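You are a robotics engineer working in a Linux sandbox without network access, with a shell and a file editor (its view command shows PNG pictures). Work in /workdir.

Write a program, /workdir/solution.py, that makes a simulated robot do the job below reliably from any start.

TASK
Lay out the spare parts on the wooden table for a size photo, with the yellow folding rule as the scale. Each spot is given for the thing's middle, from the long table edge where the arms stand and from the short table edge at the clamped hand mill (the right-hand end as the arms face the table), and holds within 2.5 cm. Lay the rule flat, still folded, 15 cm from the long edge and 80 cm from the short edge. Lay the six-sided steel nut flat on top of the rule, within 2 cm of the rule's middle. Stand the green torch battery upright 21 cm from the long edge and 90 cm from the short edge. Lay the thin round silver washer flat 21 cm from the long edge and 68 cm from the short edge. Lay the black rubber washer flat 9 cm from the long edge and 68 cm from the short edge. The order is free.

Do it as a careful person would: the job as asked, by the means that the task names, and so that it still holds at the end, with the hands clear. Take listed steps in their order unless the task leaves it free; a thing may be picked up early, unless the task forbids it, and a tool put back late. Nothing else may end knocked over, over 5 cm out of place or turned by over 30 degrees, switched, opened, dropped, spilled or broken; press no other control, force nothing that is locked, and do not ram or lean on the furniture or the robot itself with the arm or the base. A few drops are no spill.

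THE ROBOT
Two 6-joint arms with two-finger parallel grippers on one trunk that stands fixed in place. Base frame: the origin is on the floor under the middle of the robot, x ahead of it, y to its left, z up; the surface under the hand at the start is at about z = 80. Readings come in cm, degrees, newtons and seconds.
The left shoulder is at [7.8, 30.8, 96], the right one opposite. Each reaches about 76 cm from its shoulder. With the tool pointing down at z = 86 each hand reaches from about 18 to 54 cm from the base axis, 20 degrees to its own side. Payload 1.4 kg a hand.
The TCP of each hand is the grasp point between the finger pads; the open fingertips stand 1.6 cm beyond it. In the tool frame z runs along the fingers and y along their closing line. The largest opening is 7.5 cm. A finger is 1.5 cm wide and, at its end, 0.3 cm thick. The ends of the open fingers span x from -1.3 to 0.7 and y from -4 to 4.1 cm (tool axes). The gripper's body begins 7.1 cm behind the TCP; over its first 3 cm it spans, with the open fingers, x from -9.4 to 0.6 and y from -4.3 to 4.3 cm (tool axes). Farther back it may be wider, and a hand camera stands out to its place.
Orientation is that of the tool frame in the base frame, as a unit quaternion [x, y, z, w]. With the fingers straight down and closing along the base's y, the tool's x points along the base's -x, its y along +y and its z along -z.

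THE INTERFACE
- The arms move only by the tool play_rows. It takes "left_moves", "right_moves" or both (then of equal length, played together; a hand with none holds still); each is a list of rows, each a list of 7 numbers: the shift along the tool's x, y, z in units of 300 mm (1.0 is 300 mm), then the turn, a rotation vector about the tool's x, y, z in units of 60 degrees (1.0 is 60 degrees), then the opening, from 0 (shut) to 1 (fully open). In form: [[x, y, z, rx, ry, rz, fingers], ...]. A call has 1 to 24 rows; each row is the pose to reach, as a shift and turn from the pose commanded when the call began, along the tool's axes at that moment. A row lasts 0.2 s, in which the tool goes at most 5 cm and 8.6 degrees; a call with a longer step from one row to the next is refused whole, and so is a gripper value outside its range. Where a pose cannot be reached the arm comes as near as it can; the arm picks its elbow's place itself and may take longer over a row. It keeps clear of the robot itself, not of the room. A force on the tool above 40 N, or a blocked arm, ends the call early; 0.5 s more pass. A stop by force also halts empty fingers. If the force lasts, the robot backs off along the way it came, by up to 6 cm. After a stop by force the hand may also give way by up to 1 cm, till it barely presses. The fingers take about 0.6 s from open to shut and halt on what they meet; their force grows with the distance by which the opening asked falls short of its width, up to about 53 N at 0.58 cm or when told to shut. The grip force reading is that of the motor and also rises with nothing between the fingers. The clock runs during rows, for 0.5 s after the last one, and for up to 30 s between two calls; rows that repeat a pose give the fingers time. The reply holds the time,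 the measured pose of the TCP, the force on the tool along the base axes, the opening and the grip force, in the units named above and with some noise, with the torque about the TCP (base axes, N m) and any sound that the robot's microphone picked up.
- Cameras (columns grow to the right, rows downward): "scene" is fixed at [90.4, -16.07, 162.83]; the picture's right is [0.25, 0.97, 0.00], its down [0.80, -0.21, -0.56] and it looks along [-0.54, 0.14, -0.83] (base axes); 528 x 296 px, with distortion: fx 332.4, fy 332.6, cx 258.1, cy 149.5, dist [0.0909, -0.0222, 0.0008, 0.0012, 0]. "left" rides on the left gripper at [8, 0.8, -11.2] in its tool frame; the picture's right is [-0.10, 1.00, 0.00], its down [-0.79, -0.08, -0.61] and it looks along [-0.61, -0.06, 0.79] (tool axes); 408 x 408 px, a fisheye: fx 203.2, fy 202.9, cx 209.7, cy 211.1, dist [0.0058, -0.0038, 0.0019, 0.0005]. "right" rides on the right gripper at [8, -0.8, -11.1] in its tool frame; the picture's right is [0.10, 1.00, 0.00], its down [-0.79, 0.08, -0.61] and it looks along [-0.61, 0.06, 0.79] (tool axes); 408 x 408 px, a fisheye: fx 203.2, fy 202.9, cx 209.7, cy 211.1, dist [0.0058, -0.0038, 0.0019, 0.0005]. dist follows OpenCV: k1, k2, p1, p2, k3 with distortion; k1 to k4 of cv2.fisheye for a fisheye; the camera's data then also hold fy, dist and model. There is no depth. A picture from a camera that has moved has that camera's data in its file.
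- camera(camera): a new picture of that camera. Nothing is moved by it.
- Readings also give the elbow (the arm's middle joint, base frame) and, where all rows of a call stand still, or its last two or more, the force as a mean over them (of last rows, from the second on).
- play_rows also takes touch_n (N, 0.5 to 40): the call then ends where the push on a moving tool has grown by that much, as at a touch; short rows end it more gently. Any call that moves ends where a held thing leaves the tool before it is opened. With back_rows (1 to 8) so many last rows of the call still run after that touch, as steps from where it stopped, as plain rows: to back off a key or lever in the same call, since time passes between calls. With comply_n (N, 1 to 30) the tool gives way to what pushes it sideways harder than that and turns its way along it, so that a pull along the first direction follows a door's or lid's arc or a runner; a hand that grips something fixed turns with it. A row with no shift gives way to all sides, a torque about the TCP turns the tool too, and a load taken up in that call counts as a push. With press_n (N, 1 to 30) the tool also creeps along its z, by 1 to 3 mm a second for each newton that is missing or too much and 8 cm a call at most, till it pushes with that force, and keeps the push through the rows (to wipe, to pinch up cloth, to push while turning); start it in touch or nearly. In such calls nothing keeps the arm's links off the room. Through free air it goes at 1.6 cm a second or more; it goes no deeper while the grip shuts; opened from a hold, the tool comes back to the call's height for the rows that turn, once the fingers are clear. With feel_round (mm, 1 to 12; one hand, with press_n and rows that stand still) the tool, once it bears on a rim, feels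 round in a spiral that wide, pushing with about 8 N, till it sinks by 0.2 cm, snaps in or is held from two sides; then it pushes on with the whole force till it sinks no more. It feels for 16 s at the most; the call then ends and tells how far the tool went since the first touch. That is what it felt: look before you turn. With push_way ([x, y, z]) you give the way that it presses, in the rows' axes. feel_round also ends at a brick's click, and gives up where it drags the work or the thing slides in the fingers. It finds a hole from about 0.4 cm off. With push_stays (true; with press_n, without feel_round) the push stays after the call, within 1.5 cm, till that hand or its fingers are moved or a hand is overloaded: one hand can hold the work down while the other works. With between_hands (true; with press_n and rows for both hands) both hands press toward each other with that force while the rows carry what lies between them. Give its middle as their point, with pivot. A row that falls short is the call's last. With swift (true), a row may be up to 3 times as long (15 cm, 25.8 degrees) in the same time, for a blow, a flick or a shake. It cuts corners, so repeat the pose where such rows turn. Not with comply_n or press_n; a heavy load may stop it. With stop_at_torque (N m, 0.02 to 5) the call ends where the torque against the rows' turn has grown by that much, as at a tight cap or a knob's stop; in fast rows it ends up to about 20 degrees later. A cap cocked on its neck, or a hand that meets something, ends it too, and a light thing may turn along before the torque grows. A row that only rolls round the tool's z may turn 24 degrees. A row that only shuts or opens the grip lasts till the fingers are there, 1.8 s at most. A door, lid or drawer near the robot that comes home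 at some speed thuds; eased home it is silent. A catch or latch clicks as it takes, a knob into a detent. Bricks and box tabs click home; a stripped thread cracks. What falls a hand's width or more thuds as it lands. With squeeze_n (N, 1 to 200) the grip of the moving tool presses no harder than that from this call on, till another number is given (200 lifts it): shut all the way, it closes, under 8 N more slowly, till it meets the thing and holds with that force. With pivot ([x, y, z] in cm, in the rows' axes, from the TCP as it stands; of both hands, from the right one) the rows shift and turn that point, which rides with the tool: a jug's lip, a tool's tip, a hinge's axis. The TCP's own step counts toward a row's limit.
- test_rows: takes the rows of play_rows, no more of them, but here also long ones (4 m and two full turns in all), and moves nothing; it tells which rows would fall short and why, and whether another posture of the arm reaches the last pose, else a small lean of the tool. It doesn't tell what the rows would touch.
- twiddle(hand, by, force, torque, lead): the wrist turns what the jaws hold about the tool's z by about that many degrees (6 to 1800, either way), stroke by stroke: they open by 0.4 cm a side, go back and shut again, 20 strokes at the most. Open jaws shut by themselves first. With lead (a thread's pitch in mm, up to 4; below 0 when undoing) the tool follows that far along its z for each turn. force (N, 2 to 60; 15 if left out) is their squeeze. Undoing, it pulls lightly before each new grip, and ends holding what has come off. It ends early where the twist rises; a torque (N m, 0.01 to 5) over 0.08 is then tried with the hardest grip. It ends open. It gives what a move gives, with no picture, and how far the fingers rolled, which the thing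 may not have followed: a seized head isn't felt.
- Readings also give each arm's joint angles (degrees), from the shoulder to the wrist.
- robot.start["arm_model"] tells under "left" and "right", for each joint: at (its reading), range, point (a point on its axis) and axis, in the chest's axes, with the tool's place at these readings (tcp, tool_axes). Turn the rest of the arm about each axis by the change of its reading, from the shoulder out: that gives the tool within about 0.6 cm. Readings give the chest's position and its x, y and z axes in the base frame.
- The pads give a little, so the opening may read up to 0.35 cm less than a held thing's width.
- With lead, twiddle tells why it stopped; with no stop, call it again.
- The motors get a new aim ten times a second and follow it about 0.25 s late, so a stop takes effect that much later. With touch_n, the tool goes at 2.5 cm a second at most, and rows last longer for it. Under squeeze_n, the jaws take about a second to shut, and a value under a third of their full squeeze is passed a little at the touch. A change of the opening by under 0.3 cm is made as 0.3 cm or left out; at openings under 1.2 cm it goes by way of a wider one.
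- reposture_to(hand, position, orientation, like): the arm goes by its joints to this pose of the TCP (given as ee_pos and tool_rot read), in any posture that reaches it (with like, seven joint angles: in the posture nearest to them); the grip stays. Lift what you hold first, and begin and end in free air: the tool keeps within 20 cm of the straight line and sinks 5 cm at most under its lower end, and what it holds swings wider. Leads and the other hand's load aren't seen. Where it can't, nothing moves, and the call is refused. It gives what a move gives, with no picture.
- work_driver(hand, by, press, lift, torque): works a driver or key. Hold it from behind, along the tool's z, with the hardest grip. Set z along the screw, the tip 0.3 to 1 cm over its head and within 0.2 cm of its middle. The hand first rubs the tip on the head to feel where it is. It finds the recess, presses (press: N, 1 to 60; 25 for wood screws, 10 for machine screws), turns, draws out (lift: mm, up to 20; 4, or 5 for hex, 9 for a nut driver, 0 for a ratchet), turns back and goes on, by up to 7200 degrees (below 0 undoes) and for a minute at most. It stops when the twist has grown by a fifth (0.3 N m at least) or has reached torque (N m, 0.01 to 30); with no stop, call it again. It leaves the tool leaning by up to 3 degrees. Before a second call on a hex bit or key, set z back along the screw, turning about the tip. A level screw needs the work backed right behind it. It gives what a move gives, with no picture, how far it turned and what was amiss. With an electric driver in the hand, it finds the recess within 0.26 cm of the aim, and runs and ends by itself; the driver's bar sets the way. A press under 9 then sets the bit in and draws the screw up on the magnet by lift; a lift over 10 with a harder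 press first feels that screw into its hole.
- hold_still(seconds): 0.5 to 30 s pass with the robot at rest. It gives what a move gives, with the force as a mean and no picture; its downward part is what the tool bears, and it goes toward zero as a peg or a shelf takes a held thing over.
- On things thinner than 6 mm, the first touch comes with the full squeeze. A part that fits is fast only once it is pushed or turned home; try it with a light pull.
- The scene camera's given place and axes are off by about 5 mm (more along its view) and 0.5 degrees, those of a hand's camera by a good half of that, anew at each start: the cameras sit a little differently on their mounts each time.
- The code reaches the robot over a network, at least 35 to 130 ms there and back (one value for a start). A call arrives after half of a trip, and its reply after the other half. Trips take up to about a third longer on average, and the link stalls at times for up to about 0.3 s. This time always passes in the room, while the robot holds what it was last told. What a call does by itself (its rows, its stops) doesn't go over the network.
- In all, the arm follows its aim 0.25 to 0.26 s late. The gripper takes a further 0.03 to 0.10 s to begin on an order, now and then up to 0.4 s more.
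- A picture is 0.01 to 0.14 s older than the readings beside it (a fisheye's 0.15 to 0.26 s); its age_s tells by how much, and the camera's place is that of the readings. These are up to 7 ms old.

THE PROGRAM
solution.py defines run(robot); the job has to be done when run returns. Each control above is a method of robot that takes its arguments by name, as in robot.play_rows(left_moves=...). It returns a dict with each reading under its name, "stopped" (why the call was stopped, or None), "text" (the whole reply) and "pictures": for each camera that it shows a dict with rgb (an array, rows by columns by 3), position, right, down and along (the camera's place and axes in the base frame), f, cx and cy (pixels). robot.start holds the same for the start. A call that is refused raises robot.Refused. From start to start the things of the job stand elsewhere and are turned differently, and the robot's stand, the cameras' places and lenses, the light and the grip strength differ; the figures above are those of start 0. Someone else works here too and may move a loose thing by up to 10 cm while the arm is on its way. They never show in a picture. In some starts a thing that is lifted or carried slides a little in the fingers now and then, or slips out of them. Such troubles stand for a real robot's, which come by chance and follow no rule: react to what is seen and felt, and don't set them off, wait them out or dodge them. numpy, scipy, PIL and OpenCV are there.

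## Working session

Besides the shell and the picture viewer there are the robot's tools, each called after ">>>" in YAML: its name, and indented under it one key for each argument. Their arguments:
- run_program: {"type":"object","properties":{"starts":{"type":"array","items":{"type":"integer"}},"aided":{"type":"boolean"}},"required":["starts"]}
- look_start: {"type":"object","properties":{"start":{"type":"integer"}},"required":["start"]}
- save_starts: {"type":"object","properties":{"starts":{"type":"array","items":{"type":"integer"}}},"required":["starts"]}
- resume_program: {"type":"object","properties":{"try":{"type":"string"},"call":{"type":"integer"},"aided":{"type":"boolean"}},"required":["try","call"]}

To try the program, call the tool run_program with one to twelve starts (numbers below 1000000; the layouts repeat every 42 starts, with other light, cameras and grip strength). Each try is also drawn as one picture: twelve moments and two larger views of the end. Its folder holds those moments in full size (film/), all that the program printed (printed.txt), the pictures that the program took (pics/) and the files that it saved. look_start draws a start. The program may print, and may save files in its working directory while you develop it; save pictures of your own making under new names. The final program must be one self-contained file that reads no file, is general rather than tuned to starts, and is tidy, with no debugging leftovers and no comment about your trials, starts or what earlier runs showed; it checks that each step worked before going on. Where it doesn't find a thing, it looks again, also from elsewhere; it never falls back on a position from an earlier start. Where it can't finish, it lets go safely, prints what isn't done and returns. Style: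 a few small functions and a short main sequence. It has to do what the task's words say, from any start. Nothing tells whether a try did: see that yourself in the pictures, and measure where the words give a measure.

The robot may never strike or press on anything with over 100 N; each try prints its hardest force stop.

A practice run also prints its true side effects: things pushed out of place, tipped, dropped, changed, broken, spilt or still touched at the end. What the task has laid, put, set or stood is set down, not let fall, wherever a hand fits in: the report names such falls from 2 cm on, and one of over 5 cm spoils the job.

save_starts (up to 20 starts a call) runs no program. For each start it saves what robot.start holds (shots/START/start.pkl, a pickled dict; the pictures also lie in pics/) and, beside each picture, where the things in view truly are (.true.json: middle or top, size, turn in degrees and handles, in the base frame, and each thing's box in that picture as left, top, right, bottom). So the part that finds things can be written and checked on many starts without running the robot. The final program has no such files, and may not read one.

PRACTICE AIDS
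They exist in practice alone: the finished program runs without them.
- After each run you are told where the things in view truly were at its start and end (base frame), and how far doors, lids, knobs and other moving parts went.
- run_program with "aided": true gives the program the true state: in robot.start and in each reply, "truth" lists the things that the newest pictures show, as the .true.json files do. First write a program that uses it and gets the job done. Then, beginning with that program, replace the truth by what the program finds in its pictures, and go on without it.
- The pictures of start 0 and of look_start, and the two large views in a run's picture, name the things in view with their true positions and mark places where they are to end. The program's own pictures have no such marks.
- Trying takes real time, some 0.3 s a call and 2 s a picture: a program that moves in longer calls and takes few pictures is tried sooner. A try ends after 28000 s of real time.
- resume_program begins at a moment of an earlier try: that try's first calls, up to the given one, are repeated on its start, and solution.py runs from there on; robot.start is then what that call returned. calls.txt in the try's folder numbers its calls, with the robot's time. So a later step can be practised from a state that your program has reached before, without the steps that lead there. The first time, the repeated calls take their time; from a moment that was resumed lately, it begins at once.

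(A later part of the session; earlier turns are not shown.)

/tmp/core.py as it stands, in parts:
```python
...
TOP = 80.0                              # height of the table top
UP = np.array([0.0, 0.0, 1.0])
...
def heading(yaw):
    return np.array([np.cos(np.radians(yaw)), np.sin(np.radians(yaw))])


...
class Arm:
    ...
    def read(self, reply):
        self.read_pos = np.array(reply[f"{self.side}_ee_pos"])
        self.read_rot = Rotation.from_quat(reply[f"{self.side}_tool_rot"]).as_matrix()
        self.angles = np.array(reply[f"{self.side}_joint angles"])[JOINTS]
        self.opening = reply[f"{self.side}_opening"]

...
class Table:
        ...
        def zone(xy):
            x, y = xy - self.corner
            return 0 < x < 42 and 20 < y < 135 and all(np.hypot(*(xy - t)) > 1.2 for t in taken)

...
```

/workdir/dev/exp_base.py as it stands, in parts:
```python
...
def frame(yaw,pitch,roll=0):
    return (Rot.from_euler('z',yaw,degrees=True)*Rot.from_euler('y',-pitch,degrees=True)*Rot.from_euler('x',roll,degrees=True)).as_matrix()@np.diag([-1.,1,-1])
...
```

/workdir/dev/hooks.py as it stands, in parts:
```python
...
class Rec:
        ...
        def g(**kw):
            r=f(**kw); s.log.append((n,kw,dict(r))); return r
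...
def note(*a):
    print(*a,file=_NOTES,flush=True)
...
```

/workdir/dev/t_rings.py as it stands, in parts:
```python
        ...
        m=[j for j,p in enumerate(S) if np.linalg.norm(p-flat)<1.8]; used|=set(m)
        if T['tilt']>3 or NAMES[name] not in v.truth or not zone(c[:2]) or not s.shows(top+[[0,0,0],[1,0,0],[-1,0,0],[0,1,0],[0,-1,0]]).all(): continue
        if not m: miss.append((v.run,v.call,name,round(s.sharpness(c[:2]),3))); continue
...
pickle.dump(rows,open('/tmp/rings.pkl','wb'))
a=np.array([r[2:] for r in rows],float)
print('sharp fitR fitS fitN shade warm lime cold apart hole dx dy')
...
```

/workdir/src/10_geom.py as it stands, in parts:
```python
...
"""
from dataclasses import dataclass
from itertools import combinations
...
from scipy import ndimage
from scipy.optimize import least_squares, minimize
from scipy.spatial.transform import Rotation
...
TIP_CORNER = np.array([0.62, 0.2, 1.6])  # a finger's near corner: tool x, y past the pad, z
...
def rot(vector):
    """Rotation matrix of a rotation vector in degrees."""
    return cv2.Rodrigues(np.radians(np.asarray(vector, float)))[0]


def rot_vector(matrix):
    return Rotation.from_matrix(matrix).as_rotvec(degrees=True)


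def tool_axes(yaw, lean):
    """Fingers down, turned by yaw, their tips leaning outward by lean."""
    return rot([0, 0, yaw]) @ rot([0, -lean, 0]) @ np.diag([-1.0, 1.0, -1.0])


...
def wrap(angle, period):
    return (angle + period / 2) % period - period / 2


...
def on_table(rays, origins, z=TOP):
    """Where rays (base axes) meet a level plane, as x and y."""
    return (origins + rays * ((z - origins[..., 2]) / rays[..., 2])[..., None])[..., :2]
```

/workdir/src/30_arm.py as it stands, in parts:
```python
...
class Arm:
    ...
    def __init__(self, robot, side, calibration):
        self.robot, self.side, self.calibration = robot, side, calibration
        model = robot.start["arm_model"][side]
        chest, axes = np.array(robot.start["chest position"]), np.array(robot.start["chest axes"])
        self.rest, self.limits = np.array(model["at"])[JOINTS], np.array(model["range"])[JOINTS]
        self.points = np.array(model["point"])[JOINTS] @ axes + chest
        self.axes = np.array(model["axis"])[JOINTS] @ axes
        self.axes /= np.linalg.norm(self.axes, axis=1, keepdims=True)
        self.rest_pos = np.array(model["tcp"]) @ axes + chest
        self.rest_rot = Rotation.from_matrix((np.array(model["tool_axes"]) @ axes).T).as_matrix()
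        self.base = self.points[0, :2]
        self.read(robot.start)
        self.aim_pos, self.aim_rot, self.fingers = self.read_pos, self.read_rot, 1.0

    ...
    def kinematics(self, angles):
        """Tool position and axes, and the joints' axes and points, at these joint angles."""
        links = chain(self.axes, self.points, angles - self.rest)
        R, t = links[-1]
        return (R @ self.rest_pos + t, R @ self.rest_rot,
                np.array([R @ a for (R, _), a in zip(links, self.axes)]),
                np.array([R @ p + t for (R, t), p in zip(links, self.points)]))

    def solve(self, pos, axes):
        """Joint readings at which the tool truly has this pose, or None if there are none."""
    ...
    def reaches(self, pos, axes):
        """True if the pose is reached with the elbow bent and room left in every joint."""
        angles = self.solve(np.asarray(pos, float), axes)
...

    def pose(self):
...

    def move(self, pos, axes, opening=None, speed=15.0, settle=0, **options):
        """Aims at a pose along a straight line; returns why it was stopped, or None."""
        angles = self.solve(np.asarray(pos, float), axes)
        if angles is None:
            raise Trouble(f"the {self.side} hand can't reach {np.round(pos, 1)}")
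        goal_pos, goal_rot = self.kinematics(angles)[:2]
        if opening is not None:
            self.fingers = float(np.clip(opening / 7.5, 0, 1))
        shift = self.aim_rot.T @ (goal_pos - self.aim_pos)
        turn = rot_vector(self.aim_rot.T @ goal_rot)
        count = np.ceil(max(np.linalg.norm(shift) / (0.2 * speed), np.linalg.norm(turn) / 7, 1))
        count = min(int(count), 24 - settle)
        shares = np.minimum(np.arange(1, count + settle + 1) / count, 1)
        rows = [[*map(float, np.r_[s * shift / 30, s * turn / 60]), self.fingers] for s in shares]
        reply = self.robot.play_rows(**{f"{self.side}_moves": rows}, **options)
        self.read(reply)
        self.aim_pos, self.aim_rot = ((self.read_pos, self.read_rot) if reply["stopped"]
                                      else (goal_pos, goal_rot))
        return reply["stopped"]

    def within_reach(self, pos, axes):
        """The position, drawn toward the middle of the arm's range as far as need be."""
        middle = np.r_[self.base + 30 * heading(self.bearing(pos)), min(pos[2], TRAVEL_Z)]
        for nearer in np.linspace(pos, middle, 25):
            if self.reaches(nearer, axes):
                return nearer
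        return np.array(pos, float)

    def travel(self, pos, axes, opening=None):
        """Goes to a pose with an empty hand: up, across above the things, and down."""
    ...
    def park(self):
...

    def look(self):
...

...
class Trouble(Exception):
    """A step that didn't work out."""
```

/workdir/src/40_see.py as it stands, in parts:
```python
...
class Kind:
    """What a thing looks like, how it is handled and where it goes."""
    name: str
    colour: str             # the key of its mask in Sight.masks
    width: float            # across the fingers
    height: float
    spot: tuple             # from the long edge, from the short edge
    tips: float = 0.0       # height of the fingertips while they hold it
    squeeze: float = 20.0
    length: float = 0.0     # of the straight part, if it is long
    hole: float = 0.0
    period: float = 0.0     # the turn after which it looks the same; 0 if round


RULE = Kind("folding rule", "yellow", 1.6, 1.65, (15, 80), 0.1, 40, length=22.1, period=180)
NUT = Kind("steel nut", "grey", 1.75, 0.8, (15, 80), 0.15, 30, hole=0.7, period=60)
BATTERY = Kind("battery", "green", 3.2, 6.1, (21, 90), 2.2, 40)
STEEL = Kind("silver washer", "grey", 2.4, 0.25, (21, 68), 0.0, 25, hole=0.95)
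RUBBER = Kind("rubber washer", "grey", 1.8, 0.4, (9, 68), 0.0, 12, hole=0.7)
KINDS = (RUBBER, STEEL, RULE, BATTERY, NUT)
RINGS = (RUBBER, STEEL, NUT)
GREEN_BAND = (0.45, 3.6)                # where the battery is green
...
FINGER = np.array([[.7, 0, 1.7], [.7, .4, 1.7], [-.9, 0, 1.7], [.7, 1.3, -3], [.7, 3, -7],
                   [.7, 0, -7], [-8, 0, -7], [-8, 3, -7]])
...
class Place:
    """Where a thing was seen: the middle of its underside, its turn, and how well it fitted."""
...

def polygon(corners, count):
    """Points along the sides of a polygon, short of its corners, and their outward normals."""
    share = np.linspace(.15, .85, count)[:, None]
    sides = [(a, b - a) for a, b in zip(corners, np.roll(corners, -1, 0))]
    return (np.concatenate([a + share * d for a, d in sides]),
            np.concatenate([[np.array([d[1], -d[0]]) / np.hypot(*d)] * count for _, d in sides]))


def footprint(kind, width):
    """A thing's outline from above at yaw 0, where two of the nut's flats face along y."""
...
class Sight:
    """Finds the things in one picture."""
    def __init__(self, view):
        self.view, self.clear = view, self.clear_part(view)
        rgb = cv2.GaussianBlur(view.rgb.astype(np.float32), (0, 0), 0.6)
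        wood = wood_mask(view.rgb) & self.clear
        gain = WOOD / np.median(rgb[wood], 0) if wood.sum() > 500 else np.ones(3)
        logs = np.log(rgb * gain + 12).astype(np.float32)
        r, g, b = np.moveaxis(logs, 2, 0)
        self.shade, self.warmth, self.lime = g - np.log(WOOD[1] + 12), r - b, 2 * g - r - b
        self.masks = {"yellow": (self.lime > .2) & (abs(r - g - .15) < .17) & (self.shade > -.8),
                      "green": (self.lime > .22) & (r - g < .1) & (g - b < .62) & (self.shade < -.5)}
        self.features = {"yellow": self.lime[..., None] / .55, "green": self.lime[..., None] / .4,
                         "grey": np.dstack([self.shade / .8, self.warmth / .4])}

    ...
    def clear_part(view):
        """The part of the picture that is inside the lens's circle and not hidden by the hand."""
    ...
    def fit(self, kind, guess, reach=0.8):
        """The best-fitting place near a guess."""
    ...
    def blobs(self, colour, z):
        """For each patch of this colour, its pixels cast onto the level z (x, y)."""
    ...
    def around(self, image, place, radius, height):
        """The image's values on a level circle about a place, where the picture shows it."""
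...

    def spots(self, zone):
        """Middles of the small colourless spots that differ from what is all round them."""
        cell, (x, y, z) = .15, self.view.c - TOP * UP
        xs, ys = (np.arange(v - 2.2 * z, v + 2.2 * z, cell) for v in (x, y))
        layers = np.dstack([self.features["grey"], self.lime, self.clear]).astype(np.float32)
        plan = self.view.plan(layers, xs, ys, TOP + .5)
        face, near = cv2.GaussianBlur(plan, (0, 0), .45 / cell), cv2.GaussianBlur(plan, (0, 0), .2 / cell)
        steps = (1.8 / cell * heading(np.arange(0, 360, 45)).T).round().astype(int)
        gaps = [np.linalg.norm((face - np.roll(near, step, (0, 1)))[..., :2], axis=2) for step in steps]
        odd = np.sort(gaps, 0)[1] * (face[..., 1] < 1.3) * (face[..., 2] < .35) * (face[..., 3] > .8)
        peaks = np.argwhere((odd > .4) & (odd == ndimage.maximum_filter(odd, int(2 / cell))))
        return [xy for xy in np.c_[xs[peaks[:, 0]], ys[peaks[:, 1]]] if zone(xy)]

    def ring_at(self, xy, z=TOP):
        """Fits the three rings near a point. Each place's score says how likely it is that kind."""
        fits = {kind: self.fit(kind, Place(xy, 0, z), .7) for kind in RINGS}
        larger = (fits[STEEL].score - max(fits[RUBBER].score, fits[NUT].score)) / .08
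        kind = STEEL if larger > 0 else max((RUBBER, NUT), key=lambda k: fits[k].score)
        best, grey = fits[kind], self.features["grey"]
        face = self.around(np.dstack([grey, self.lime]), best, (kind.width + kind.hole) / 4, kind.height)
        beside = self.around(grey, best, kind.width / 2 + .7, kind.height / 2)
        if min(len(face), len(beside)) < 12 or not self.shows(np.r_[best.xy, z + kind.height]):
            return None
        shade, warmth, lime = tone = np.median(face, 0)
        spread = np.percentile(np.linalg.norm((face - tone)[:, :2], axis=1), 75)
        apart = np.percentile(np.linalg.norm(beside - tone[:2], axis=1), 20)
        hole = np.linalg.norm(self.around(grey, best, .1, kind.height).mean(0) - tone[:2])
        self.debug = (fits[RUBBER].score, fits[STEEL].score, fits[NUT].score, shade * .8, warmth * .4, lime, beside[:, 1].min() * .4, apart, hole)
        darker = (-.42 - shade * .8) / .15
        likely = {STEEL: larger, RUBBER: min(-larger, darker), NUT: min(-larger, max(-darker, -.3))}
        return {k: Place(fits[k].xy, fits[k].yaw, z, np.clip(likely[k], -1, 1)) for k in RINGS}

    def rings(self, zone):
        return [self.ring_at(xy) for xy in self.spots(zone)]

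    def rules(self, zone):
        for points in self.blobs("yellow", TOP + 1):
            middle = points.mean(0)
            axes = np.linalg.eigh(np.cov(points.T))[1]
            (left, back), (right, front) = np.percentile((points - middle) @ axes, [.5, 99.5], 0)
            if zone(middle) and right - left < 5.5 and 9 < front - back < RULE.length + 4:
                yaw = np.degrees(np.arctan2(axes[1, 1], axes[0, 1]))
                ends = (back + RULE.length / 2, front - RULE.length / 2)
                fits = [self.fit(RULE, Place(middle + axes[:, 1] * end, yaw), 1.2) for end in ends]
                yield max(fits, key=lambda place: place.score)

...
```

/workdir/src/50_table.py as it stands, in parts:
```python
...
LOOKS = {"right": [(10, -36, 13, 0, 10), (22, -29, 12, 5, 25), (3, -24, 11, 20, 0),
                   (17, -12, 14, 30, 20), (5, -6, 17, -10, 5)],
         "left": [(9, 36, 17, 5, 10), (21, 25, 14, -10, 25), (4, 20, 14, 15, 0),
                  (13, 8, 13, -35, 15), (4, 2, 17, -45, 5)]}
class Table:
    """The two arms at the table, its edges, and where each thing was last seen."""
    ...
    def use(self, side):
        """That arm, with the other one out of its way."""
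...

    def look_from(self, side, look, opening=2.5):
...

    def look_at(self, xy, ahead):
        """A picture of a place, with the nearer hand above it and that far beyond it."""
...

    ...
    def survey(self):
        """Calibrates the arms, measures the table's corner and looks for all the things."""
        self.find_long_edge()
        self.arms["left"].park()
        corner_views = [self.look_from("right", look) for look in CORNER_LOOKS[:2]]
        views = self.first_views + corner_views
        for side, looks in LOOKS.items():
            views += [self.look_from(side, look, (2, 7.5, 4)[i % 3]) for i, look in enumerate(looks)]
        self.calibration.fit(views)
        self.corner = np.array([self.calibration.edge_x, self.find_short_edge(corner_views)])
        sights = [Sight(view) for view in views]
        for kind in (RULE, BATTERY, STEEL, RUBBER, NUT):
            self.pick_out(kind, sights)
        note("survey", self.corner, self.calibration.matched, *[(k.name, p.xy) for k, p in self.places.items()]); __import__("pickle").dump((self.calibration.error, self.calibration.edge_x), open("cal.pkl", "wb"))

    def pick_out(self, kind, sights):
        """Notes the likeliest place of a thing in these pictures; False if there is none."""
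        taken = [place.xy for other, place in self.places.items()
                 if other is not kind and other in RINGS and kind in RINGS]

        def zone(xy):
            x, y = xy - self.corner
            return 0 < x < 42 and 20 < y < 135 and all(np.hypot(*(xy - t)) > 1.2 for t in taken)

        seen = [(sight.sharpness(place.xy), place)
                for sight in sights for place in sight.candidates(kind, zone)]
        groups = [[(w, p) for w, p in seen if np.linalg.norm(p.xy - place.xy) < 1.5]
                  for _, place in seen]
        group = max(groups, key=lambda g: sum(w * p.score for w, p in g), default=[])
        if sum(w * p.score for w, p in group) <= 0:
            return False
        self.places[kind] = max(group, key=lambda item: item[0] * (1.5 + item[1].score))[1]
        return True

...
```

```bash
cd /workdir; python - <<'E'
p='src/40_see.py'; s=open(p).read()
old=s[s.index('    def spots'):s.index('    def rules')]
new='''    def spots(self, zone):
        """Middles of the small colourless spots that differ from the wood or rule round them."""
        cell, (x, y, z) = .15, self.view.c - TOP * UP
        xs, ys = (np.arange(v - 2.2 * z, v + 2.2 * z, cell) for v in (x, y))
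        plan = self.view.plan(np.dstack([self.features["grey"], self.clear]), xs, ys, TOP + .5)
        face, fine = (cv2.GaussianBlur(plan, (0, 0), size / cell) for size in (.45, .2))
        steps = (1.9 / cell * heading(np.arange(0, 360, 45)).T).round().astype(int)
        beside = np.array([np.roll(fine, step, (0, 1)) for step in steps])
        hidden = 9 * (beside[..., 2] < .5)
        odd = np.sort(np.linalg.norm((beside - face)[..., :2], axis=-1) + hidden, 0)[1]
        odd *= (face[..., 1] < 1.3) & (face[..., 2] > .8) & (np.sort(beside[..., 1] + hidden, 0)[1] > .6)
        peaks = np.argwhere((odd > .4) & (odd == ndimage.maximum_filter(odd, int(2 / cell))))
        return [xy for xy in np.c_[xs[peaks[:, 0]], ys[peaks[:, 1]]] if zone(xy)]

    def ring_at(self, xy, z=TOP):
        """Fits the three rings near a point. A score over 0 says that it looks like that kind."""
        fits = {kind: self.fit(kind, Place(xy, 0, z), .7) for kind in RINGS}
        larger = (fits[STEEL].score - max(fits[RUBBER].score, fits[NUT].score)) / .08
        kind = STEEL if larger > 0 else max((RUBBER, NUT), key=lambda k: fits[k].score)
        best = fits[kind]
        hole, face, beside = (
            self.around(self.features["grey"], best, radius, kind.height * share) for radius, share
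            in ((.1, 1), ((kind.width + kind.hole) / 4, 1), (kind.width / 2 + .7, .5)))
        if min(len(hole), len(face), len(beside)) < 12:
            return None
        shade, warmth = tone = np.median(face, 0)
        terms = [(best.score - .5) / .15, (1.5 - warmth) / .4,
                   (np.linalg.norm(hole.mean(0) - tone) - .05) / .4,
                   (np.percentile(np.linalg.norm(beside - tone, axis=1), 20) - .6) / .3,
                   (np.percentile(beside[:, 1], 10) - .65) / .3]
        ring = min(terms)
        metal = max((shade + .45) / .25, (fits[NUT].score - fits[RUBBER].score + .035) / .06)
        self.debug = (*terms, larger, (shade + .45) / .25, (fits[NUT].score - fits[RUBBER].score + .035) / .06)
        likely = {STEEL: larger, RUBBER: min(-larger, -metal), NUT: min(-larger, metal)}
        return {k: Place(fits[k].xy, fits[k].yaw, z, min(ring, likely[k], 2)) for k in RINGS}

    def rings(self, zone):
        return [self.ring_at(xy) for xy in self.spots(zone)]

'''
s=s.replace(old,new)
s=s.replace('''"grey": np.dstack([self.shade / .8, self.warmth / .4])}''','''"grey": np.dstack([self.shade / .8, self.warmth / .4]).astype(np.float32)}''')
open(p,'w').write(s)
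p='dev/t_rings.py'; s=open(p).read()
s=s[:s.index("a=np.array([r[2:]")]+'''a=np.array([r[2:] for r in rows],float); a=np.c_[a[:,:2],a[:,2:7].min(1),a[:,2:]]
print('sharp RING fit warm hole apart cold larger bright hexa dx dy')
for i in (0,1,2,3,-1):
    for lo,hi in ((.012,.025),(.025,1)):
        b=a[(a[:,0]==i)&(a[:,1]>lo)&(a[:,1]<=hi)]
        if len(b): print(i,lo,len(b)); print(np.percentile(b[:,1:13],[0,5,50,95,100] if i>=0 else [50,90,99,100],axis=0))
'''
s=s.replace("if T['tilt']>3 or","if (v.run=='008_start22' and v.call>140) or (v.run,v.call)==('008_start12',30): used|=set(range(99)); continue\n        if T['tilt']>3 or")
open(p,'w').write(s)
E
cd dev; python t_rings.py 007 008 2>&1 | cut -c1-700
```

```text
260 views 0.8968463118259723 s each; missed [('008_start12', 0, 'RUBBER', np.float64(0.013)), ('008_start12', 3, 'RUBBER', np.float64(0.013)), ('008_start16', 22, 'NUT', np.float64(0.012)), ('008_start16', 65, 'RUBBER', np.float64(0.012)), ('008_start2', 0, 'RUBBER', np.float64(0.015)), ('008_start2', 95, 'NUT', np.float64(0.012)), ('008_start31', 3, 'RUBBER', np.float64(0.014)), ('008_start31', 95, 'NUT', np.float64(0.012))]
sharp RING fit warm hole apart cold larger bright hexa dx dy
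0 0.012 55
[[ 0.01  0.23  0.39  0.41  0.7   0.23  1.43 -2.87 -3.17 -1.53 -0.57 -1.18]
 [ 0.01  0.52  0.61  0.71  0.81  0.65  1.57 -2.52 -2.75 -1.03 -0.48 -0.99]
 [ 0.02  1.11  1.16  1.45  1.3   1.35  2.31 -1.46 -1.59 -0.24 -0.23 -0.4 ]
 [ 0.02  1.63  2.04  2.45  2.1   1.99  2.89 -0.84 -0.77 -0.08  0.21  0.4 ]
 [ 0.02  1.96  2.35  2.7   2.7   2.24  2.99 -0.66 -0.45 -0.04  0.47  0.58]]
0 0.025 79
[[ 0.03 -0.42  0.39  1.22  0.08  1.09 -0.42 -4.82 -5.15 -1.73 -0.45 -1.06]
 [ 0.03  0.4   0.73  2.22  0.69  1.29  0.94 -4.49 -4.67 -1.25 -0.35 -0.56]
 [ 0.04  1.41  1.55  3.18  2.27  2.44  2.12 -3.09 -1.91 -0.76 -0.04 -0.12]
 [ 0.05  2.22  2.39  3.55  3.82  3.99  3.72 -1.95 -0.79 -0.18  0.27  0.34]
 [ 0.07  2.34  2.75  3.72  4.46  4.45  4.06 -1.22 -0.44  0.03  0.41  0.41]]
1 0.012 69
[[ 0.01 -0.01 -0.01  1.47  0.56  0.59  1.23  0.47  0.64 -0.05 -0.49 -1.25]
 [ 0.01  0.65  0.7   2.31  0.89  1.24  1.74  1.46  0.99  0.1  -0.38 -0.98]
 [ 0.02  1.3   1.3   2.91  1.6   1.95  2.51  2.05  3.21  0.5   0.   -0.25]
 [ 0.02  2.15  2.15  3.52  2.68  2.74  3.26  2.7   4.7   0.85  0.52  0.24]
 [ 0.02  2.36  2.36  3.71  2.93  2.91  4.25  3.08  5.56  1.32  0.89  0.45]]
1 0.025 80
[[ 0.03  0.48  0.48  2.54  1.28  1.18  0.58  1.9  -4.33 -0.26 -0.45 -0.64]
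 [ 0.03  0.74  1.08  2.78  2.37  1.65  0.78  2.3  -2.74  0.1  -0.35 -0.47]
 [ 0.04  1.59  1.77  3.47  3.08  2.41  2.1   2.96  3.32  0.39  0.01 -0.13]
 [ 0.05  2.16  2.25  4.11  3.75  2.84  3.24  4.29  5.07  0.69  0.32  0.33]
 [ 0.06  2.25  2.45  4.5   4.19  3.18  3.77  5.08  5.24  0.76  0.42  0.38]]
2 0.012 39
[[ 0.01  0.49  0.54  1.53  0.49  0.6   0.93 -2.63  0.4  -0.15 -0.6  -1.08]
 [ 0.01  0.58  0.91  1.89  0.59  0.7   1.23 -2.36  0.52 -0.12 -0.59 -0.79]
 [ 0.02  1.4   1.94  2.84  2.21  1.59  2.13 -1.12  2.72  0.23 -0.11 -0.21]
 [ 0.02  2.13  2.81  3.43  4.42  2.21  3.24 -0.14  4.43  0.59  0.32  0.26]
 [ 0.02  2.2   2.91  3.76  5.59  2.59  3.35  0.31  4.65  0.68  0.5   0.69]]
2 0.025 27
[[ 0.03  0.07  1.13  2.96  2.89  1.47  0.07 -4.42  0.59 -0.55 -0.4  -1.  ]
 [ 0.03  0.62  1.88  3.08  3.03  1.71  0.62 -4.25  0.85 -0.21 -0.27 -0.43]
 [ 0.03  1.69  2.25  3.42  5.41  2.41  1.71 -3.    3.03  0.45  0.06  0.06]
 [ 0.05  2.36  3.08  4.07  6.92  2.67  2.88 -1.54  5.02  1.2   0.36  0.46]
 [ 0.06  2.45  4.11  4.23  7.95  3.01  3.06 -1.18  5.15  1.59  0.51  0.48]]
3 0.012 5
[[ 0.02  1.19  2.13  2.47  2.4   1.85  1.19 -1.76  1.97 -0.42 -0.11 -0.35]
 [ 0.02  1.31  2.16  2.61  2.41  1.91  1.31 -1.71  2.2  -0.41 -0.05 -0.33]
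 [ 0.02  1.87  2.32  3.44  2.54  2.4   1.87 -1.29  4.28 -0.31  0.22 -0.07]
 [ 0.02  2.44  2.82  3.63  4.19  2.5   3.3  -1.    4.61  0.12  0.37  0.04]
 [ 0.02  2.52  2.82  3.65  4.37  2.52  3.48 -0.96  4.67  0.19  0.4   0.04]]
3 0.025 34
[[ 0.03  0.59  1.38  1.53  2.79  0.78  0.59 -4.18 -3.57 -0.36 -0.23 -0.65]
 [ 0.03  0.75  1.78  2.26  3.07  1.72  0.77 -3.83 -3.08 -0.29 -0.18 -0.5 ]
 [ 0.03  2.35  2.65  3.37  5.21  2.65  2.39 -2.57  2.66  0.11  0.19  0.01]
 [ 0.04  2.87  3.34  4.11  6.47  2.99  3.15 -0.73  4.9   0.87  0.39  0.32]
 [ 0.05  2.87  3.52  4.49  7.1   3.28  3.54 -0.61  5.    1.05  0.52  0.45]]
-1 0.012 1297
[[ 0.02 -1.09  0.25  1.38  0.46 -0.66 -0.32 -0.54 -0.76  0.82  0.    0.  ]
 [ 0.02 -0.21  1.34  3.02  1.23  0.67  1.38  0.11  3.33  2.26  0.    0.  ]
 [ 0.02  0.48  2.3   3.76  2.57  1.62  2.51  0.75  4.31  3.6   0.    0.  ]
 [ 0.02  1.6   2.98  4.49  3.55  4.09  3.46  0.95  4.66  4.63  0.    0.  ]]
-1 0.025 393
[[ 0.03 -1.23 -0.61  0.72  0.56 -0.51 -0.26 -0.46 -1.71  0.74  0.    0.  ]
 [ 0.05 -0.54  0.27  2.88  1.9   0.54  1.5   0.11  0.8   1.84  0.    0.  ]
 [ 0.06 -0.1   1.12  3.49  3.86  1.94  2.07  0.64  3.92  2.73  0.    0.  ]
 [ 0.09  0.19  1.32  3.61  4.42  2.09  3.61  1.5   4.42  3.91  0.    0.  ]]
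```

```bash
cd /workdir; python - <<'E'
p='src/40_see.py'; s=open(p).read()
old=s[s.index('    def rings(self'):]
new='''    def rings(self, zone, rule):
        """The fits of ring_at for each spot, whether on the table or on the rule."""
        if self.ring_fits is None:
            self.ring_fits = []
            for xy in self.spots(zone):
                high = on_table(np.r_[xy, TOP + .5] - self.view.c, self.view.c, TOP + RULE.height + .7)
                on_rule = rule is not None and self.off_rule(high, rule) < .9
                self.ring_fits.append(self.ring_at(high, TOP + RULE.height) if on_rule else self.ring_at(xy))
        return [fits for fits in self.ring_fits if fits]

    def off_rule(self, xy, rule):
        """A point's distance from the rule's middle line, as this picture shows the rule."""
        if off_axis(RULE, rule, xy) < 3:
            fit = self.fit(RULE, rule, 1.2)
            rule = fit if fit.score > .3 else rule
        return off_axis(RULE, rule, xy)

    def rules(self, zone):
        for points in self.blobs("yellow", TOP + 1):
            middle = points.mean(0)
            axes = np.linalg.eigh(np.cov(points.T))[1]
            (left, back), (right, front) = np.percentile((points - middle) @ axes, [.5, 99.5], 0)
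            if zone(middle) and right - left < 5.5 and 6.5 < front - back < RULE.length + 4:
                yaw = np.degrees(np.arctan2(axes[1, 1], axes[0, 1]))
                ends = (back + RULE.length / 2, front - RULE.length / 2)
                fits = [self.fit(RULE, Place(middle + axes[:, 1] * end, yaw), 1.2) for end in ends]
                yield max(fits, key=lambda place: place.score)

    def batteries(self, zone):
        for points in self.blobs("green", TOP + np.mean(GREEN_BAND)):
            middle = points.mean(0)
            away = (middle - self.view.c[:2]) / np.linalg.norm(middle - self.view.c[:2])
            if zone(middle) and 1 < np.linalg.norm(points - middle, axis=1).max() < 6:
                yield self.fit(BATTERY, Place(middle + 1.2 * away), 1.2)

    def candidates(self, kind, zone, rule=None):
        """Places in the zone at which this kind may be; a score over 0 says that it looks so."""
        def near(xy):
            return zone(xy) and self.sharpness(xy) > .012

        if kind in RINGS:
            return [fits[kind] for fits in self.rings(near, rule)]
        found, least = (self.rules(near), .35) if kind is RULE else (self.batteries(near), .25)
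        return [Place(p.xy, p.yaw, p.z, (p.score - least) / .15) for p in found]

    def sharpness(self, xy):
        """Radians of view per centimetre of table, in the worse direction."""
        height = self.view.c[2] - TOP
        return height / (np.sum((xy - self.view.c[:2]) ** 2) + height ** 2)
'''
s=s.replace(old,new)
s=s.replace("self.view, self.clear = view, self.clear_part(view)","self.view, self.clear, self.ring_fits = view, self.clear_part(view), None")
s=s.replace('''def polygon(corners''','''def off_axis(kind, place, points):
    """Level distance of points from a thing's middle, or from its middle line if it is long."""
    offset, along = np.asarray(points)[..., :2] - place.xy, heading(place.yaw)
    half = max(kind.length / 2 - .4, 0)
    return np.linalg.norm(offset - np.clip(offset @ along, -half, half)[..., None] * along, axis=-1)


def polygon(corners''')
s=s.replace('''        terms = [(best.score''','''        terms = [(best.score''').replace('''                   (np.linalg.norm(hole.mean''','''                 (np.linalg.norm(hole.mean''').replace('''                   (np.percentile(np.linalg''','''                 (np.percentile(np.linalg''').replace('''                   (np.percentile(beside[:, 1], 10)''','''                 (np.percentile(beside[:, 1], 10)''')
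s=s.replace('''        return {k: Place(fits[k].xy, fits[k].yaw, z, min(ring, likely[k], 2)) for k in RINGS}''','''        return {k: Place(fits[k].xy, fits[k].yaw, z, np.clip(min(ring, likely[k]), -2, 2)) for k in RINGS}''')
s=s.replace("def ring_at(self, xy, z=TOP):","def ring_at(self, xy, z=TOP, known=False):")
s=s.replace('''        likely = {STEEL: larger, RUBBER: min(-larger, -metal), NUT: min(-larger, metal)}''','''        likely = {STEEL: larger, RUBBER: min(-larger, -metal + known), NUT: min(-larger, metal + known)}''')
s=s.replace("        ring = min(terms)\n","        ring = min(terms) + .6 * known\n")
open(p,'w').write(s)

p='src/50_table.py'; s=open(p).read()
old=s[s.index('    def pick_out'):]
new='''    def on_top(self, xy):
        """True for the part of the table top where the things can be."""
        x, y = xy - self.corner
        return -1 < x < 42 and 20 < y < 135

    def pick_out(self, kind, sights):
        """Notes the likeliest place of a thing in these pictures; False if there is none."""
        taken = [p.xy for k, p in self.places.items() if k is not kind and k in RINGS and kind in RINGS]
        seen = [(sight.sharpness(place.xy) ** 2, place) for sight in sights
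                for place in sight.candidates(kind, self.on_top, self.places.get(RULE))
                if all(np.linalg.norm(place.xy - xy) > 1.2 for xy in taken)]
        groups = [[(w, p) for w, p in seen if p.z == place.z and np.linalg.norm(p.xy - place.xy) < 1.5]
                  for _, place in seen]
        note("  pick", kind.name, sorted({(round(float(sum(w * p.score for w, p in g) * 1e4), 1), len(g), *g[0][1].xy.round().tolist()) for g in groups})[:-4:-1])
        group = max(groups, key=lambda g: sum(w * p.score for w, p in g), default=[])
        if sum(w * p.score for w, p in group) < 2e-4:
            return False
        self.places[kind] = max(group, key=lambda item: item[0] * item[1].score)[1]
        return True

    def search(self, kind):
        """Looks for a thing from ever farther places, beginning where it last was."""
        last = self.places.pop(kind, None)
        near = last.xy if last else self.corner + kind.spot
        note("SEARCH", kind.name, near)
        sights = [self.look_at(near, ahead) for ahead in (10, 0)]
        looks = sorted(((side, look) for side in LOOKS for look in LOOKS[side]),
                       key=lambda item: -abs(item[1][1] - near[1]))
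        while not self.pick_out(kind, sights):
            if not looks:
                raise Trouble(f"the {kind.name} is nowhere in sight")
            sights.append(Sight(self.look_from(*looks.pop())))
        note("  found", self.places[kind].xy, self.places[kind].z, len(sights))

    def confirm(self, kind, sight):
        """Measures a thing anew where it is thought to be; False if it isn't there."""
        last = self.places[kind]
        if kind in RINGS:
            fits = sight.ring_at(last.xy, last.z, known=True)
            found = [fits[kind]] if fits else []
            if found and last.z > TOP and sight.off_rule(found[0].xy, self.places[RULE]) > .85:
                found = []
        else:
            found = sight.candidates(kind, lambda xy: off_axis(kind, last, xy) < 3)
        note("confirm", len(self.arms["left"].robot.log) - 1, kind.name, [(p.xy, round(float(p.yaw)), round(float(p.score), 2)) for p in found], np.array(getattr(sight, "debug", [])) if kind in RINGS else "")
        best = max(found, key=lambda place: place.score, default=None)
        if best is None or best.score < 0:
            return False
        self.places[kind] = best
        return True

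    def others(self, kind):
        return {other: place for other, place in self.places.items() if other is not kind}

    def goal(self, kind):
        if kind is NUT:
            return Place(self.places[RULE].xy, self.places[RULE].yaw, TOP + RULE.height)
        return Place(self.corner + kind.spot)

    def done(self, kind):
        if kind not in self.places or (kind is NUT and not self.done(RULE)):
            return False
        place, goal = self.places[kind], self.goal(kind)
        return place.z == goal.z and np.linalg.norm(place.xy - goal.xy) < (1.4 if kind is NUT else 1.6)
'''
s=s.replace(old,new)
open(p,'w').write(s)

p='src/30_arm.py'; s=open(p).read()
old=s[s.index('    def move('):s.index('    def within_reach')]
new='''    def play(self, rows, opening, **options):
        if opening is not None:
            self.fingers = float(np.clip(opening / 7.5, 0, 1))
        rows = [[*map(float, row), self.fingers] for row in rows]
        reply = self.robot.play_rows(**{f"{self.side}_moves": rows}, **options)
        self.read(reply)
        if reply["stopped"]:
            self.aim_pos, self.aim_rot = self.read_pos, self.read_rot
        return reply["stopped"]

    def grip(self, opening, **options):
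        self.play(np.zeros((2, 6)), opening, **options)

    def move(self, pos, axes, opening=None, speed=15.0, settle=0):
        """Aims at a pose along a straight line; returns why it was stopped, or None."""
        angles = self.solve(np.asarray(pos, float), axes)
        if angles is None:
            raise Trouble(f"the {self.side} hand can't reach {np.round(pos, 1)}")
        goal_pos, goal_rot = self.kinematics(angles)[:2]
        shift = self.aim_rot.T @ (goal_pos - self.aim_pos)
        turn = rot_vector(self.aim_rot.T @ goal_rot)
        count = np.ceil(max(np.linalg.norm(shift) / (0.2 * speed), np.linalg.norm(turn) / 7, 1))
        count = min(int(count), 24 - settle)
        shares = np.minimum(np.arange(1, count + settle + 1) / count, 1)
        self.aim_pos, self.aim_rot, self.lag = goal_pos, goal_rot, .4 * UP
        return self.play(np.outer(shares, np.r_[shift / 30, turn / 60]), opening)

    def sink(self, pos, axes, speed, opening=None):
        """Comes down to a pose, making up for the lag that the step before it showed."""
        aim = pos - self.lag
        stopped = self.move(aim, axes, opening, speed)
        self.lag = np.clip(self.pose()[0] - aim, [-.8, -.8, .3], [.8, .8, .9])
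        return stopped

    def rise(self, axes, height):
        """Goes straight up. The lag turns round, so the aim lies a little high and outward."""
        pos = self.pose()[0]
        aim = pos + .4 * np.r_[heading(self.bearing(pos)), 0] + (height + .4) * UP
        return self.move(self.within_reach(aim, axes), axes, speed=6)

'''
s=s.replace(old,new)
s=s.replace("self.aim_pos, self.aim_rot, self.fingers = self.read_pos, self.read_rot, 1.0","self.aim_pos, self.aim_rot = self.read_pos, self.read_rot\n        self.fingers, self.lag = 1.0, np.zeros(3)")
open(p,'w').write(s)
E
cat > src/60_plan.py <<'E'

# ---------------------------------------------------------------- planning a move

ROOM = 0.9      # room wanted between the hand or its load and any other thing


@dataclass
class Hold:
    """A pose of the hand round a thing, the room that it leaves, and what is nearest."""
    kind: Kind
    place: Place
    lean: float
    room: float = 0.0
    nearest: Kind = None
    cost: float = 0.0

    def __post_init__(self):
        """The thing is between the fingertips; if they lean, a flat one is at their corners."""
        kind, corner = self.kind, TIP_CORNER * [1, 0, 1]
        self.axes = tool_axes(self.place.yaw, self.lean)
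        inset = min(.75, .1 + .4 * (kind.height - kind.tips) / max(np.sin(np.radians(self.lean)), .01))
        pinch = [-.4, 0, 0] if kind is BATTERY else corner - [inset, 0, 0]
        self.pos = np.r_[self.place.xy - (self.axes @ pinch)[:2],
                         self.place.z + kind.tips - (self.axes @ corner)[2]]

    def at(self, xy, turn=0.0):
        return replace(self, place=Place(xy, self.place.yaw + turn, self.place.z))

    def opening(self):
        """Wider than the thing by as much as there is room for."""
        return self.kind.width + self.kind.play + np.clip(2 * (self.room - 1), -.3, 1.2)


def hand_points(opening):
    """Points on the fingers' edges and round the camera, in the tool frame."""
    rails = [np.linspace(FINGER[a], FINGER[b], 9) for a, b in ((0, 5), (1, 4), (2, 6), (2, 7))]
    finger = np.concatenate(rails) + [0, opening / 2, 0]
    camera = [9, 0, -12.3] + 2.8 * np.r_[np.eye(3), -np.eye(3)]
    return np.r_[finger, finger * [1, -1, 1], camera]


def body_points(kind, place):
    """Points round a thing's underside."""
    outline = footprint(kind, kind.width)[0]
    if kind.length:
        outline = np.r_[outline, outline[::-1] * [.55, 1]]
    return np.c_[outline, np.zeros(len(outline))] @ rot([0, 0, place.yaw]).T + np.r_[place.xy, place.z]


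def gaps(points, kind, place):
    """How far the points are beside a thing, and how far above it."""
    return off_axis(kind, place, points) - kind.width * .55, points[:, 2] - place.z - kind.height


def room_round(points, others):
    """The least distance from the points to the other things, and the thing that it is to."""
    rooms = [(np.maximum(*gaps(points, kind, place)).min(), kind) for kind, place in others.items()]
    return min(rooms + [(9.0, None)], key=lambda item: item[0])


def best_hold(arm, kind, place, lean, others, setting):
    """The best reachable pose for taking a thing from a place, or for setting it there."""
    bearing = arm.bearing(place.xy)
    if kind.period and not setting:
        yaws = bearing + wrap(place.yaw + np.arange(0, 180, kind.period) - bearing, 180)
    elif kind is RULE:
        yaws = np.arange(-30, 23, 7.5)
    else:
        yaws = bearing + np.arange(-90, 91, 15)
    holds, hand = [], hand_points(kind.width + kind.play)
    higher = {k: p for k, p in others.items() if p.z + k.height > place.z + .01}
    for yaw in yaws:
        hold = Hold(kind, Place(place.xy, yaw, place.z), lean)
        points = np.r_[hold.pos + hand @ hold.axes.T, body_points(kind, hold.place)[:999 * setting]]
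        hold.room, hold.nearest = room_round(points, higher)
        hold.cost = abs(yaw - bearing) / 60 + 3 * max(0, 1.8 - hold.room) + 10 * (hold.room < ROOM)
        if setting and (kind is RULE or place.z > TOP):
            hold.cost += abs(wrap(yaw - place.yaw, 180)) / 30
        holds.append(hold)
    holds.sort(key=lambda hold: hold.cost)
    return next((hold for hold in holds if arm.reaches(hold.pos + 3 * UP, hold.axes)), None)


def plan_move(table, kind, goal):
    """(arm, hold for taking, hold for setting) with the most room and least lean, or None."""
    start, others, best, least = table.places[kind], table.others(kind), None, np.inf
    for arm in table.arms.values():
        span = max(np.linalg.norm(place.xy - arm.base) for place in (start, goal))
        for lean in range(10 if kind is BATTERY else 0, 44, 4):
            if lean / 6 > least or span > 49 + .45 * lean:
                continue
            take = best_hold(arm, kind, start, lean, others, False)
            put = take and best_hold(arm, kind, goal, lean, others, True)
            if put and take.cost + put.cost + lean / 6 < least:
                best, least = (arm, take, put), take.cost + put.cost + lean / 6
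    return best


def plan_aside(table, kind):
    """A move to a place near by that is clear of the other things and of all their spots."""
    spots = {k: Place(table.corner + k.spot) for k in KINDS if k is not kind and k is not NUT}
    grid = [table.corner + (x, y) for x in range(5, 25, 2) for y in range(50, 118, 2)]
    here, tries = table.places[kind].xy, 0
    for xy in sorted(grid, key=lambda xy: np.linalg.norm(xy - here)):
        points = body_points(kind, Place(xy))
        if (np.linalg.norm(xy - here) > 4 and room_round(points, table.others(kind))[0] > 5.5
                and room_round(points, spots)[0] > 4):
            plan, tries = plan_move(table, kind, Place(xy)), tries + 1
            if (plan and plan[2].room > ROOM) or tries > 12:
                return plan
    return None


def next_move(table):
    """The first open job that has room, or else the clearing away of what is in its way."""
    def tightest(plan):
        return min(plan[1:], key=lambda hold: hold.room)

    jobs = [kind for kind in KINDS if not table.done(kind) and (kind is not NUT or table.done(RULE))]
    plans = []
    for kind in jobs:
        plan = plan_move(table, kind, table.goal(kind)) or plan_aside(table, kind)
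        if plan and tightest(plan).room >= ROOM:
            return plan
        plans += [plan] if plan else []
    plans += [plan_aside(table, kind) for kind in {tightest(plan).nearest for plan in plans}]
    best = max(filter(None, plans), key=lambda plan: tightest(plan).room, default=None)
    if jobs and (best is None or tightest(best).room < .1):
        raise Trouble(f"no hand can get at the {jobs[0].name}")
    return best


def plan_route(table, arm, take, put):
    """The lowest way for a load: how high over the table it goes, and the holds that it passes."""
    kind, margin = take.kind, min(1.3, take.room - .3, put.room - .3)
    level = take.pos[2] - take.place.z + TOP
    cloud = np.r_[hand_points(kind.width) @ take.axes.T, body_points(kind, take.place) - take.pos]

    def height_for(holds):
        keys = [np.r_[hold.pos[:2], hold.place.yaw - take.place.yaw] for hold in holds]
        steps = np.concatenate([np.linspace(a, b, 20) for a, b in zip(keys, keys[1:])])
        points = np.concatenate([cloud @ rot([0, 0, turn]).T + [x, y, level] for x, y, turn in steps])
        near = [above[beside < margin] for beside, above in
                (gaps(points, *other) for other in table.others(kind).items())]
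        return 1.3 - min(np.concatenate(near).min(initial=0), TOP - max(take.place.z, put.place.z))

    middle, turn = (take.place.xy + put.place.xy) / 2, put.place.yaw - take.place.yaw
    routes = [[take, put]] + [[take, take.at(middle + radius * heading(way), share * turn), put]
                              for radius in (4, 8, 12) for way in range(0, 360, 45) for share in (0, 1)]
    best = (np.inf, None)
    for holds in routes:
        height = height_for(holds)
        if height < best[0] - .7 and (len(holds) == 2 or (
                3 < holds[1].place.xy[0] - table.corner[0] < 26
                and arm.reaches(holds[1].pos + height * UP, holds[1].axes))):
            best = (height, holds[1:])
        if best[0] < 3.2:
            break
    return best
E
cat > src/70_act.py <<'E'

# ---------------------------------------------------------------- moving a thing

def lower(arm, hold, press):
    """Comes down gently onto a pose; True if the hand got there."""
    for above, speed in ((1.2, 5), (.45, 3), (-press, 2), (-press, 2)):
        stopped = arm.sink(hold.pos + above * UP, hold.axes, speed)
        short = arm.pose()[0][2] - hold.pos[2]
        note("  lower", above, arm.pose()[0] - hold.pos, "lag", arm.lag, stopped or "")
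        if stopped or short > max(above, 0) + 1 or (above <= 0 and short < .17):
            break
    return short < .4


def approach(table, arm, take):
    """Brings the open hand to just above the thing; returns the exact hold, or None if it is gone."""
    kind = take.kind
    over = (kind.height - kind.tips + 1) * UP
    table.use(arm.side).travel(take.pos + over + 3 * UP, take.axes, take.opening())
    for last in (False, True):
        if last:
            arm.sink(take.pos + over, take.axes, 6)
        if not table.confirm(kind, Sight(arm.look())):
            table.search(kind)
            return None
        place = table.places[kind]
        turn = wrap(place.yaw - take.place.yaw, kind.period) if kind.period else 0
        if np.linalg.norm(place.xy - take.place.xy) > 1.5 or abs(turn) > 20:
            return None
        take = take.at(place.xy, turn)
    return take


def holding(arm, kind):
    return kind.width - .55 < arm.opening < kind.width * 1.16 + .1


def let_go(arm, hold):
    arm.grip(hold.opening())
    arm.rise(arm.pose()[1], hold.kind.height - hold.kind.tips + 3)


def carry(table, arm, take, put):
    """Lifts the thing and takes it low over the table to above a hold; False if it got lost."""
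    height, holds = plan_route(table, arm, take, put)
    stopped = arm.rise(take.axes, TOP + height - take.place.z)
    note("  lifted", height, len(holds), arm.opening, stopped or "")
    for hold in holds:
        if stopped or not holding(arm, take.kind):
            return False
        aim = hold.pos + (TOP + height - hold.place.z) * UP
        stopped = arm.move(arm.within_reach(aim, hold.axes), hold.axes, speed=10)
        note("  carried", arm.opening, arm.pose()[0] - aim, stopped or "")
    return not stopped and holding(arm, take.kind)


def transfer(table, arm, take, put):
    """One attempt to move a thing. Ends with an empty hand and the thing located."""
    kind = take.kind
    note("TRANSFER", len(table.arms["left"].robot.log), kind.name, arm.side, "take", take.place.xy, round(take.place.yaw), "lean", take.lean, round(take.room, 1), "put", put.place.xy, round(put.place.yaw), round(put.room, 1))
    take = approach(table, arm, take)
    if take is None:
        return
    if lower(arm, take, 0 if kind.tips else .3):
        arm.grip(0, squeeze_n=kind.squeeze)
    slide = (take.axes.T @ ((arm.pose()[0] - take.pos) * [1, 1, 0])) * [1, 0, 1]
    note("  gripped", arm.opening, slide)
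    held = holding(arm, kind) and carry(table, arm, take, put)
    if held:
        sight = Sight(arm.look())
    if held and put.place.z > TOP:
        if table.confirm(RULE, sight):
            put = put.at(table.places[RULE].xy)
    if held:
        put.pos += put.axes @ slide
        lower(arm, put, .1)
        table.places[kind] = put.place
        let_go(arm, put)
    else:
        table.places[kind].xy = arm.pose()[0][:2]
        let_go(arm, take)
    if not (held and table.confirm(kind, Sight(arm.look()))):
        table.search(kind)


def inspect(table):
    """Measures all the things once more, with the hand well above them."""
    unseen = list(KINDS)
    while unseen:
        kind = unseen.pop(0)
        sight = table.look_at(table.places[kind].xy, 5)
        if not table.confirm(kind, sight):
            table.search(kind)
        unseen = [other for other in unseen if sight.sharpness(table.places[other].xy) < .03
                  or not table.confirm(other, sight)]


def run(robot):
    table = Table(robot)
    try:
        table.survey()
        for _ in range(20):
            move = next_move(table)
            if move is None:
                inspect(table)
                move = next_move(table)
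            if move is None:
                break
            transfer(table, *move)
    except Trouble as trouble:
        print("Stopped:", trouble)
    for arm in table.arms.values():
        arm.park()
    missing = [kind.name for kind in KINDS if not table.done(kind)]
    print("Not in place: " + ", ".join(missing) if missing else "All five things are in place.")
E
python - <<'E'
p='/workdir/src/40_see.py'; s=open(p).read()
s=s.replace("    length: float = 0.0 ","    play: float = 1.5       # how much wider than it the fingers open\n    length: float = 0.0 ").replace("(21, 90), 2.2, 40)","(21, 90), 2.2, 40, play=2.2)")
open(p,'w').write(s)
p='/workdir/src/10_geom.py'; s=open(p).read()
s=s.replace("import dataclass","import dataclass, replace").replace("least_squares, minimize","least_squares")
open(p,'w').write(s)
p='/workdir/src/50_table.py'; s=open(p).read()
s=s.replace('''        for kind in (RULE, BATTERY, STEEL, RUBBER, NUT):
            self.pick_out(kind, sights)
''','''        for kind in [k for k in (RULE, BATTERY, STEEL, RUBBER, NUT) if not self.pick_out(k, sights)]:
            self.search(kind)
''')
open(p,'w').write(s)
E
cat dev/t_plan.py
```

```text
from lib import *; import cam, time
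C=core()
NAMES={C.STEEL:'steel washer',C.RUBBER:'tap washer',C.NUT:'large nut',C.RULE:'folding rule',C.BATTERY:'torch battery'}
for s in map(int,sys.argv[1:]):
    T=cam.truth(s); tb=C.Table(Fake(cam.start(s))); tb.corner=np.array(T['work table']['centre'][:2])-[42.5,80]; tb.calibration.edge_x=tb.corner[0]
    for k,n in NAMES.items(): tb.places[k]=C.Place(np.array(T[n]['centre'][:2]),T[n]['yaw']+(30 if k is C.NUT else 0))
    out=[]; t=time.time()
    for _ in range(9):
        m=C.next_move(tb)
        if not m: break
        k,g=m; arm,a,b=C.plan_move(tb,k,g); h=C.carry_height(tb,k,a,b)
        out.append(f"{k.name.split()[-1][:3] if k not in (C.STEEL,C.RUBBER) else k.name[:3]}{'' if np.allclose(g.xy,tb.goal(k).xy) else '*'}:{arm.side[0]}{np.degrees(np.arccos(-a.axes[2,2])):.0f} y{a.yaw:.0f}/{b.yaw:.0f} r{min(a.room,b.room):.1f} h{h:.1f}")
        tb.places[k]=C.Place(g.xy,b.yaw,g.z)
    print(s,' | '.join(out),f'{time.time()-t:.0f}s',flush=True)
```

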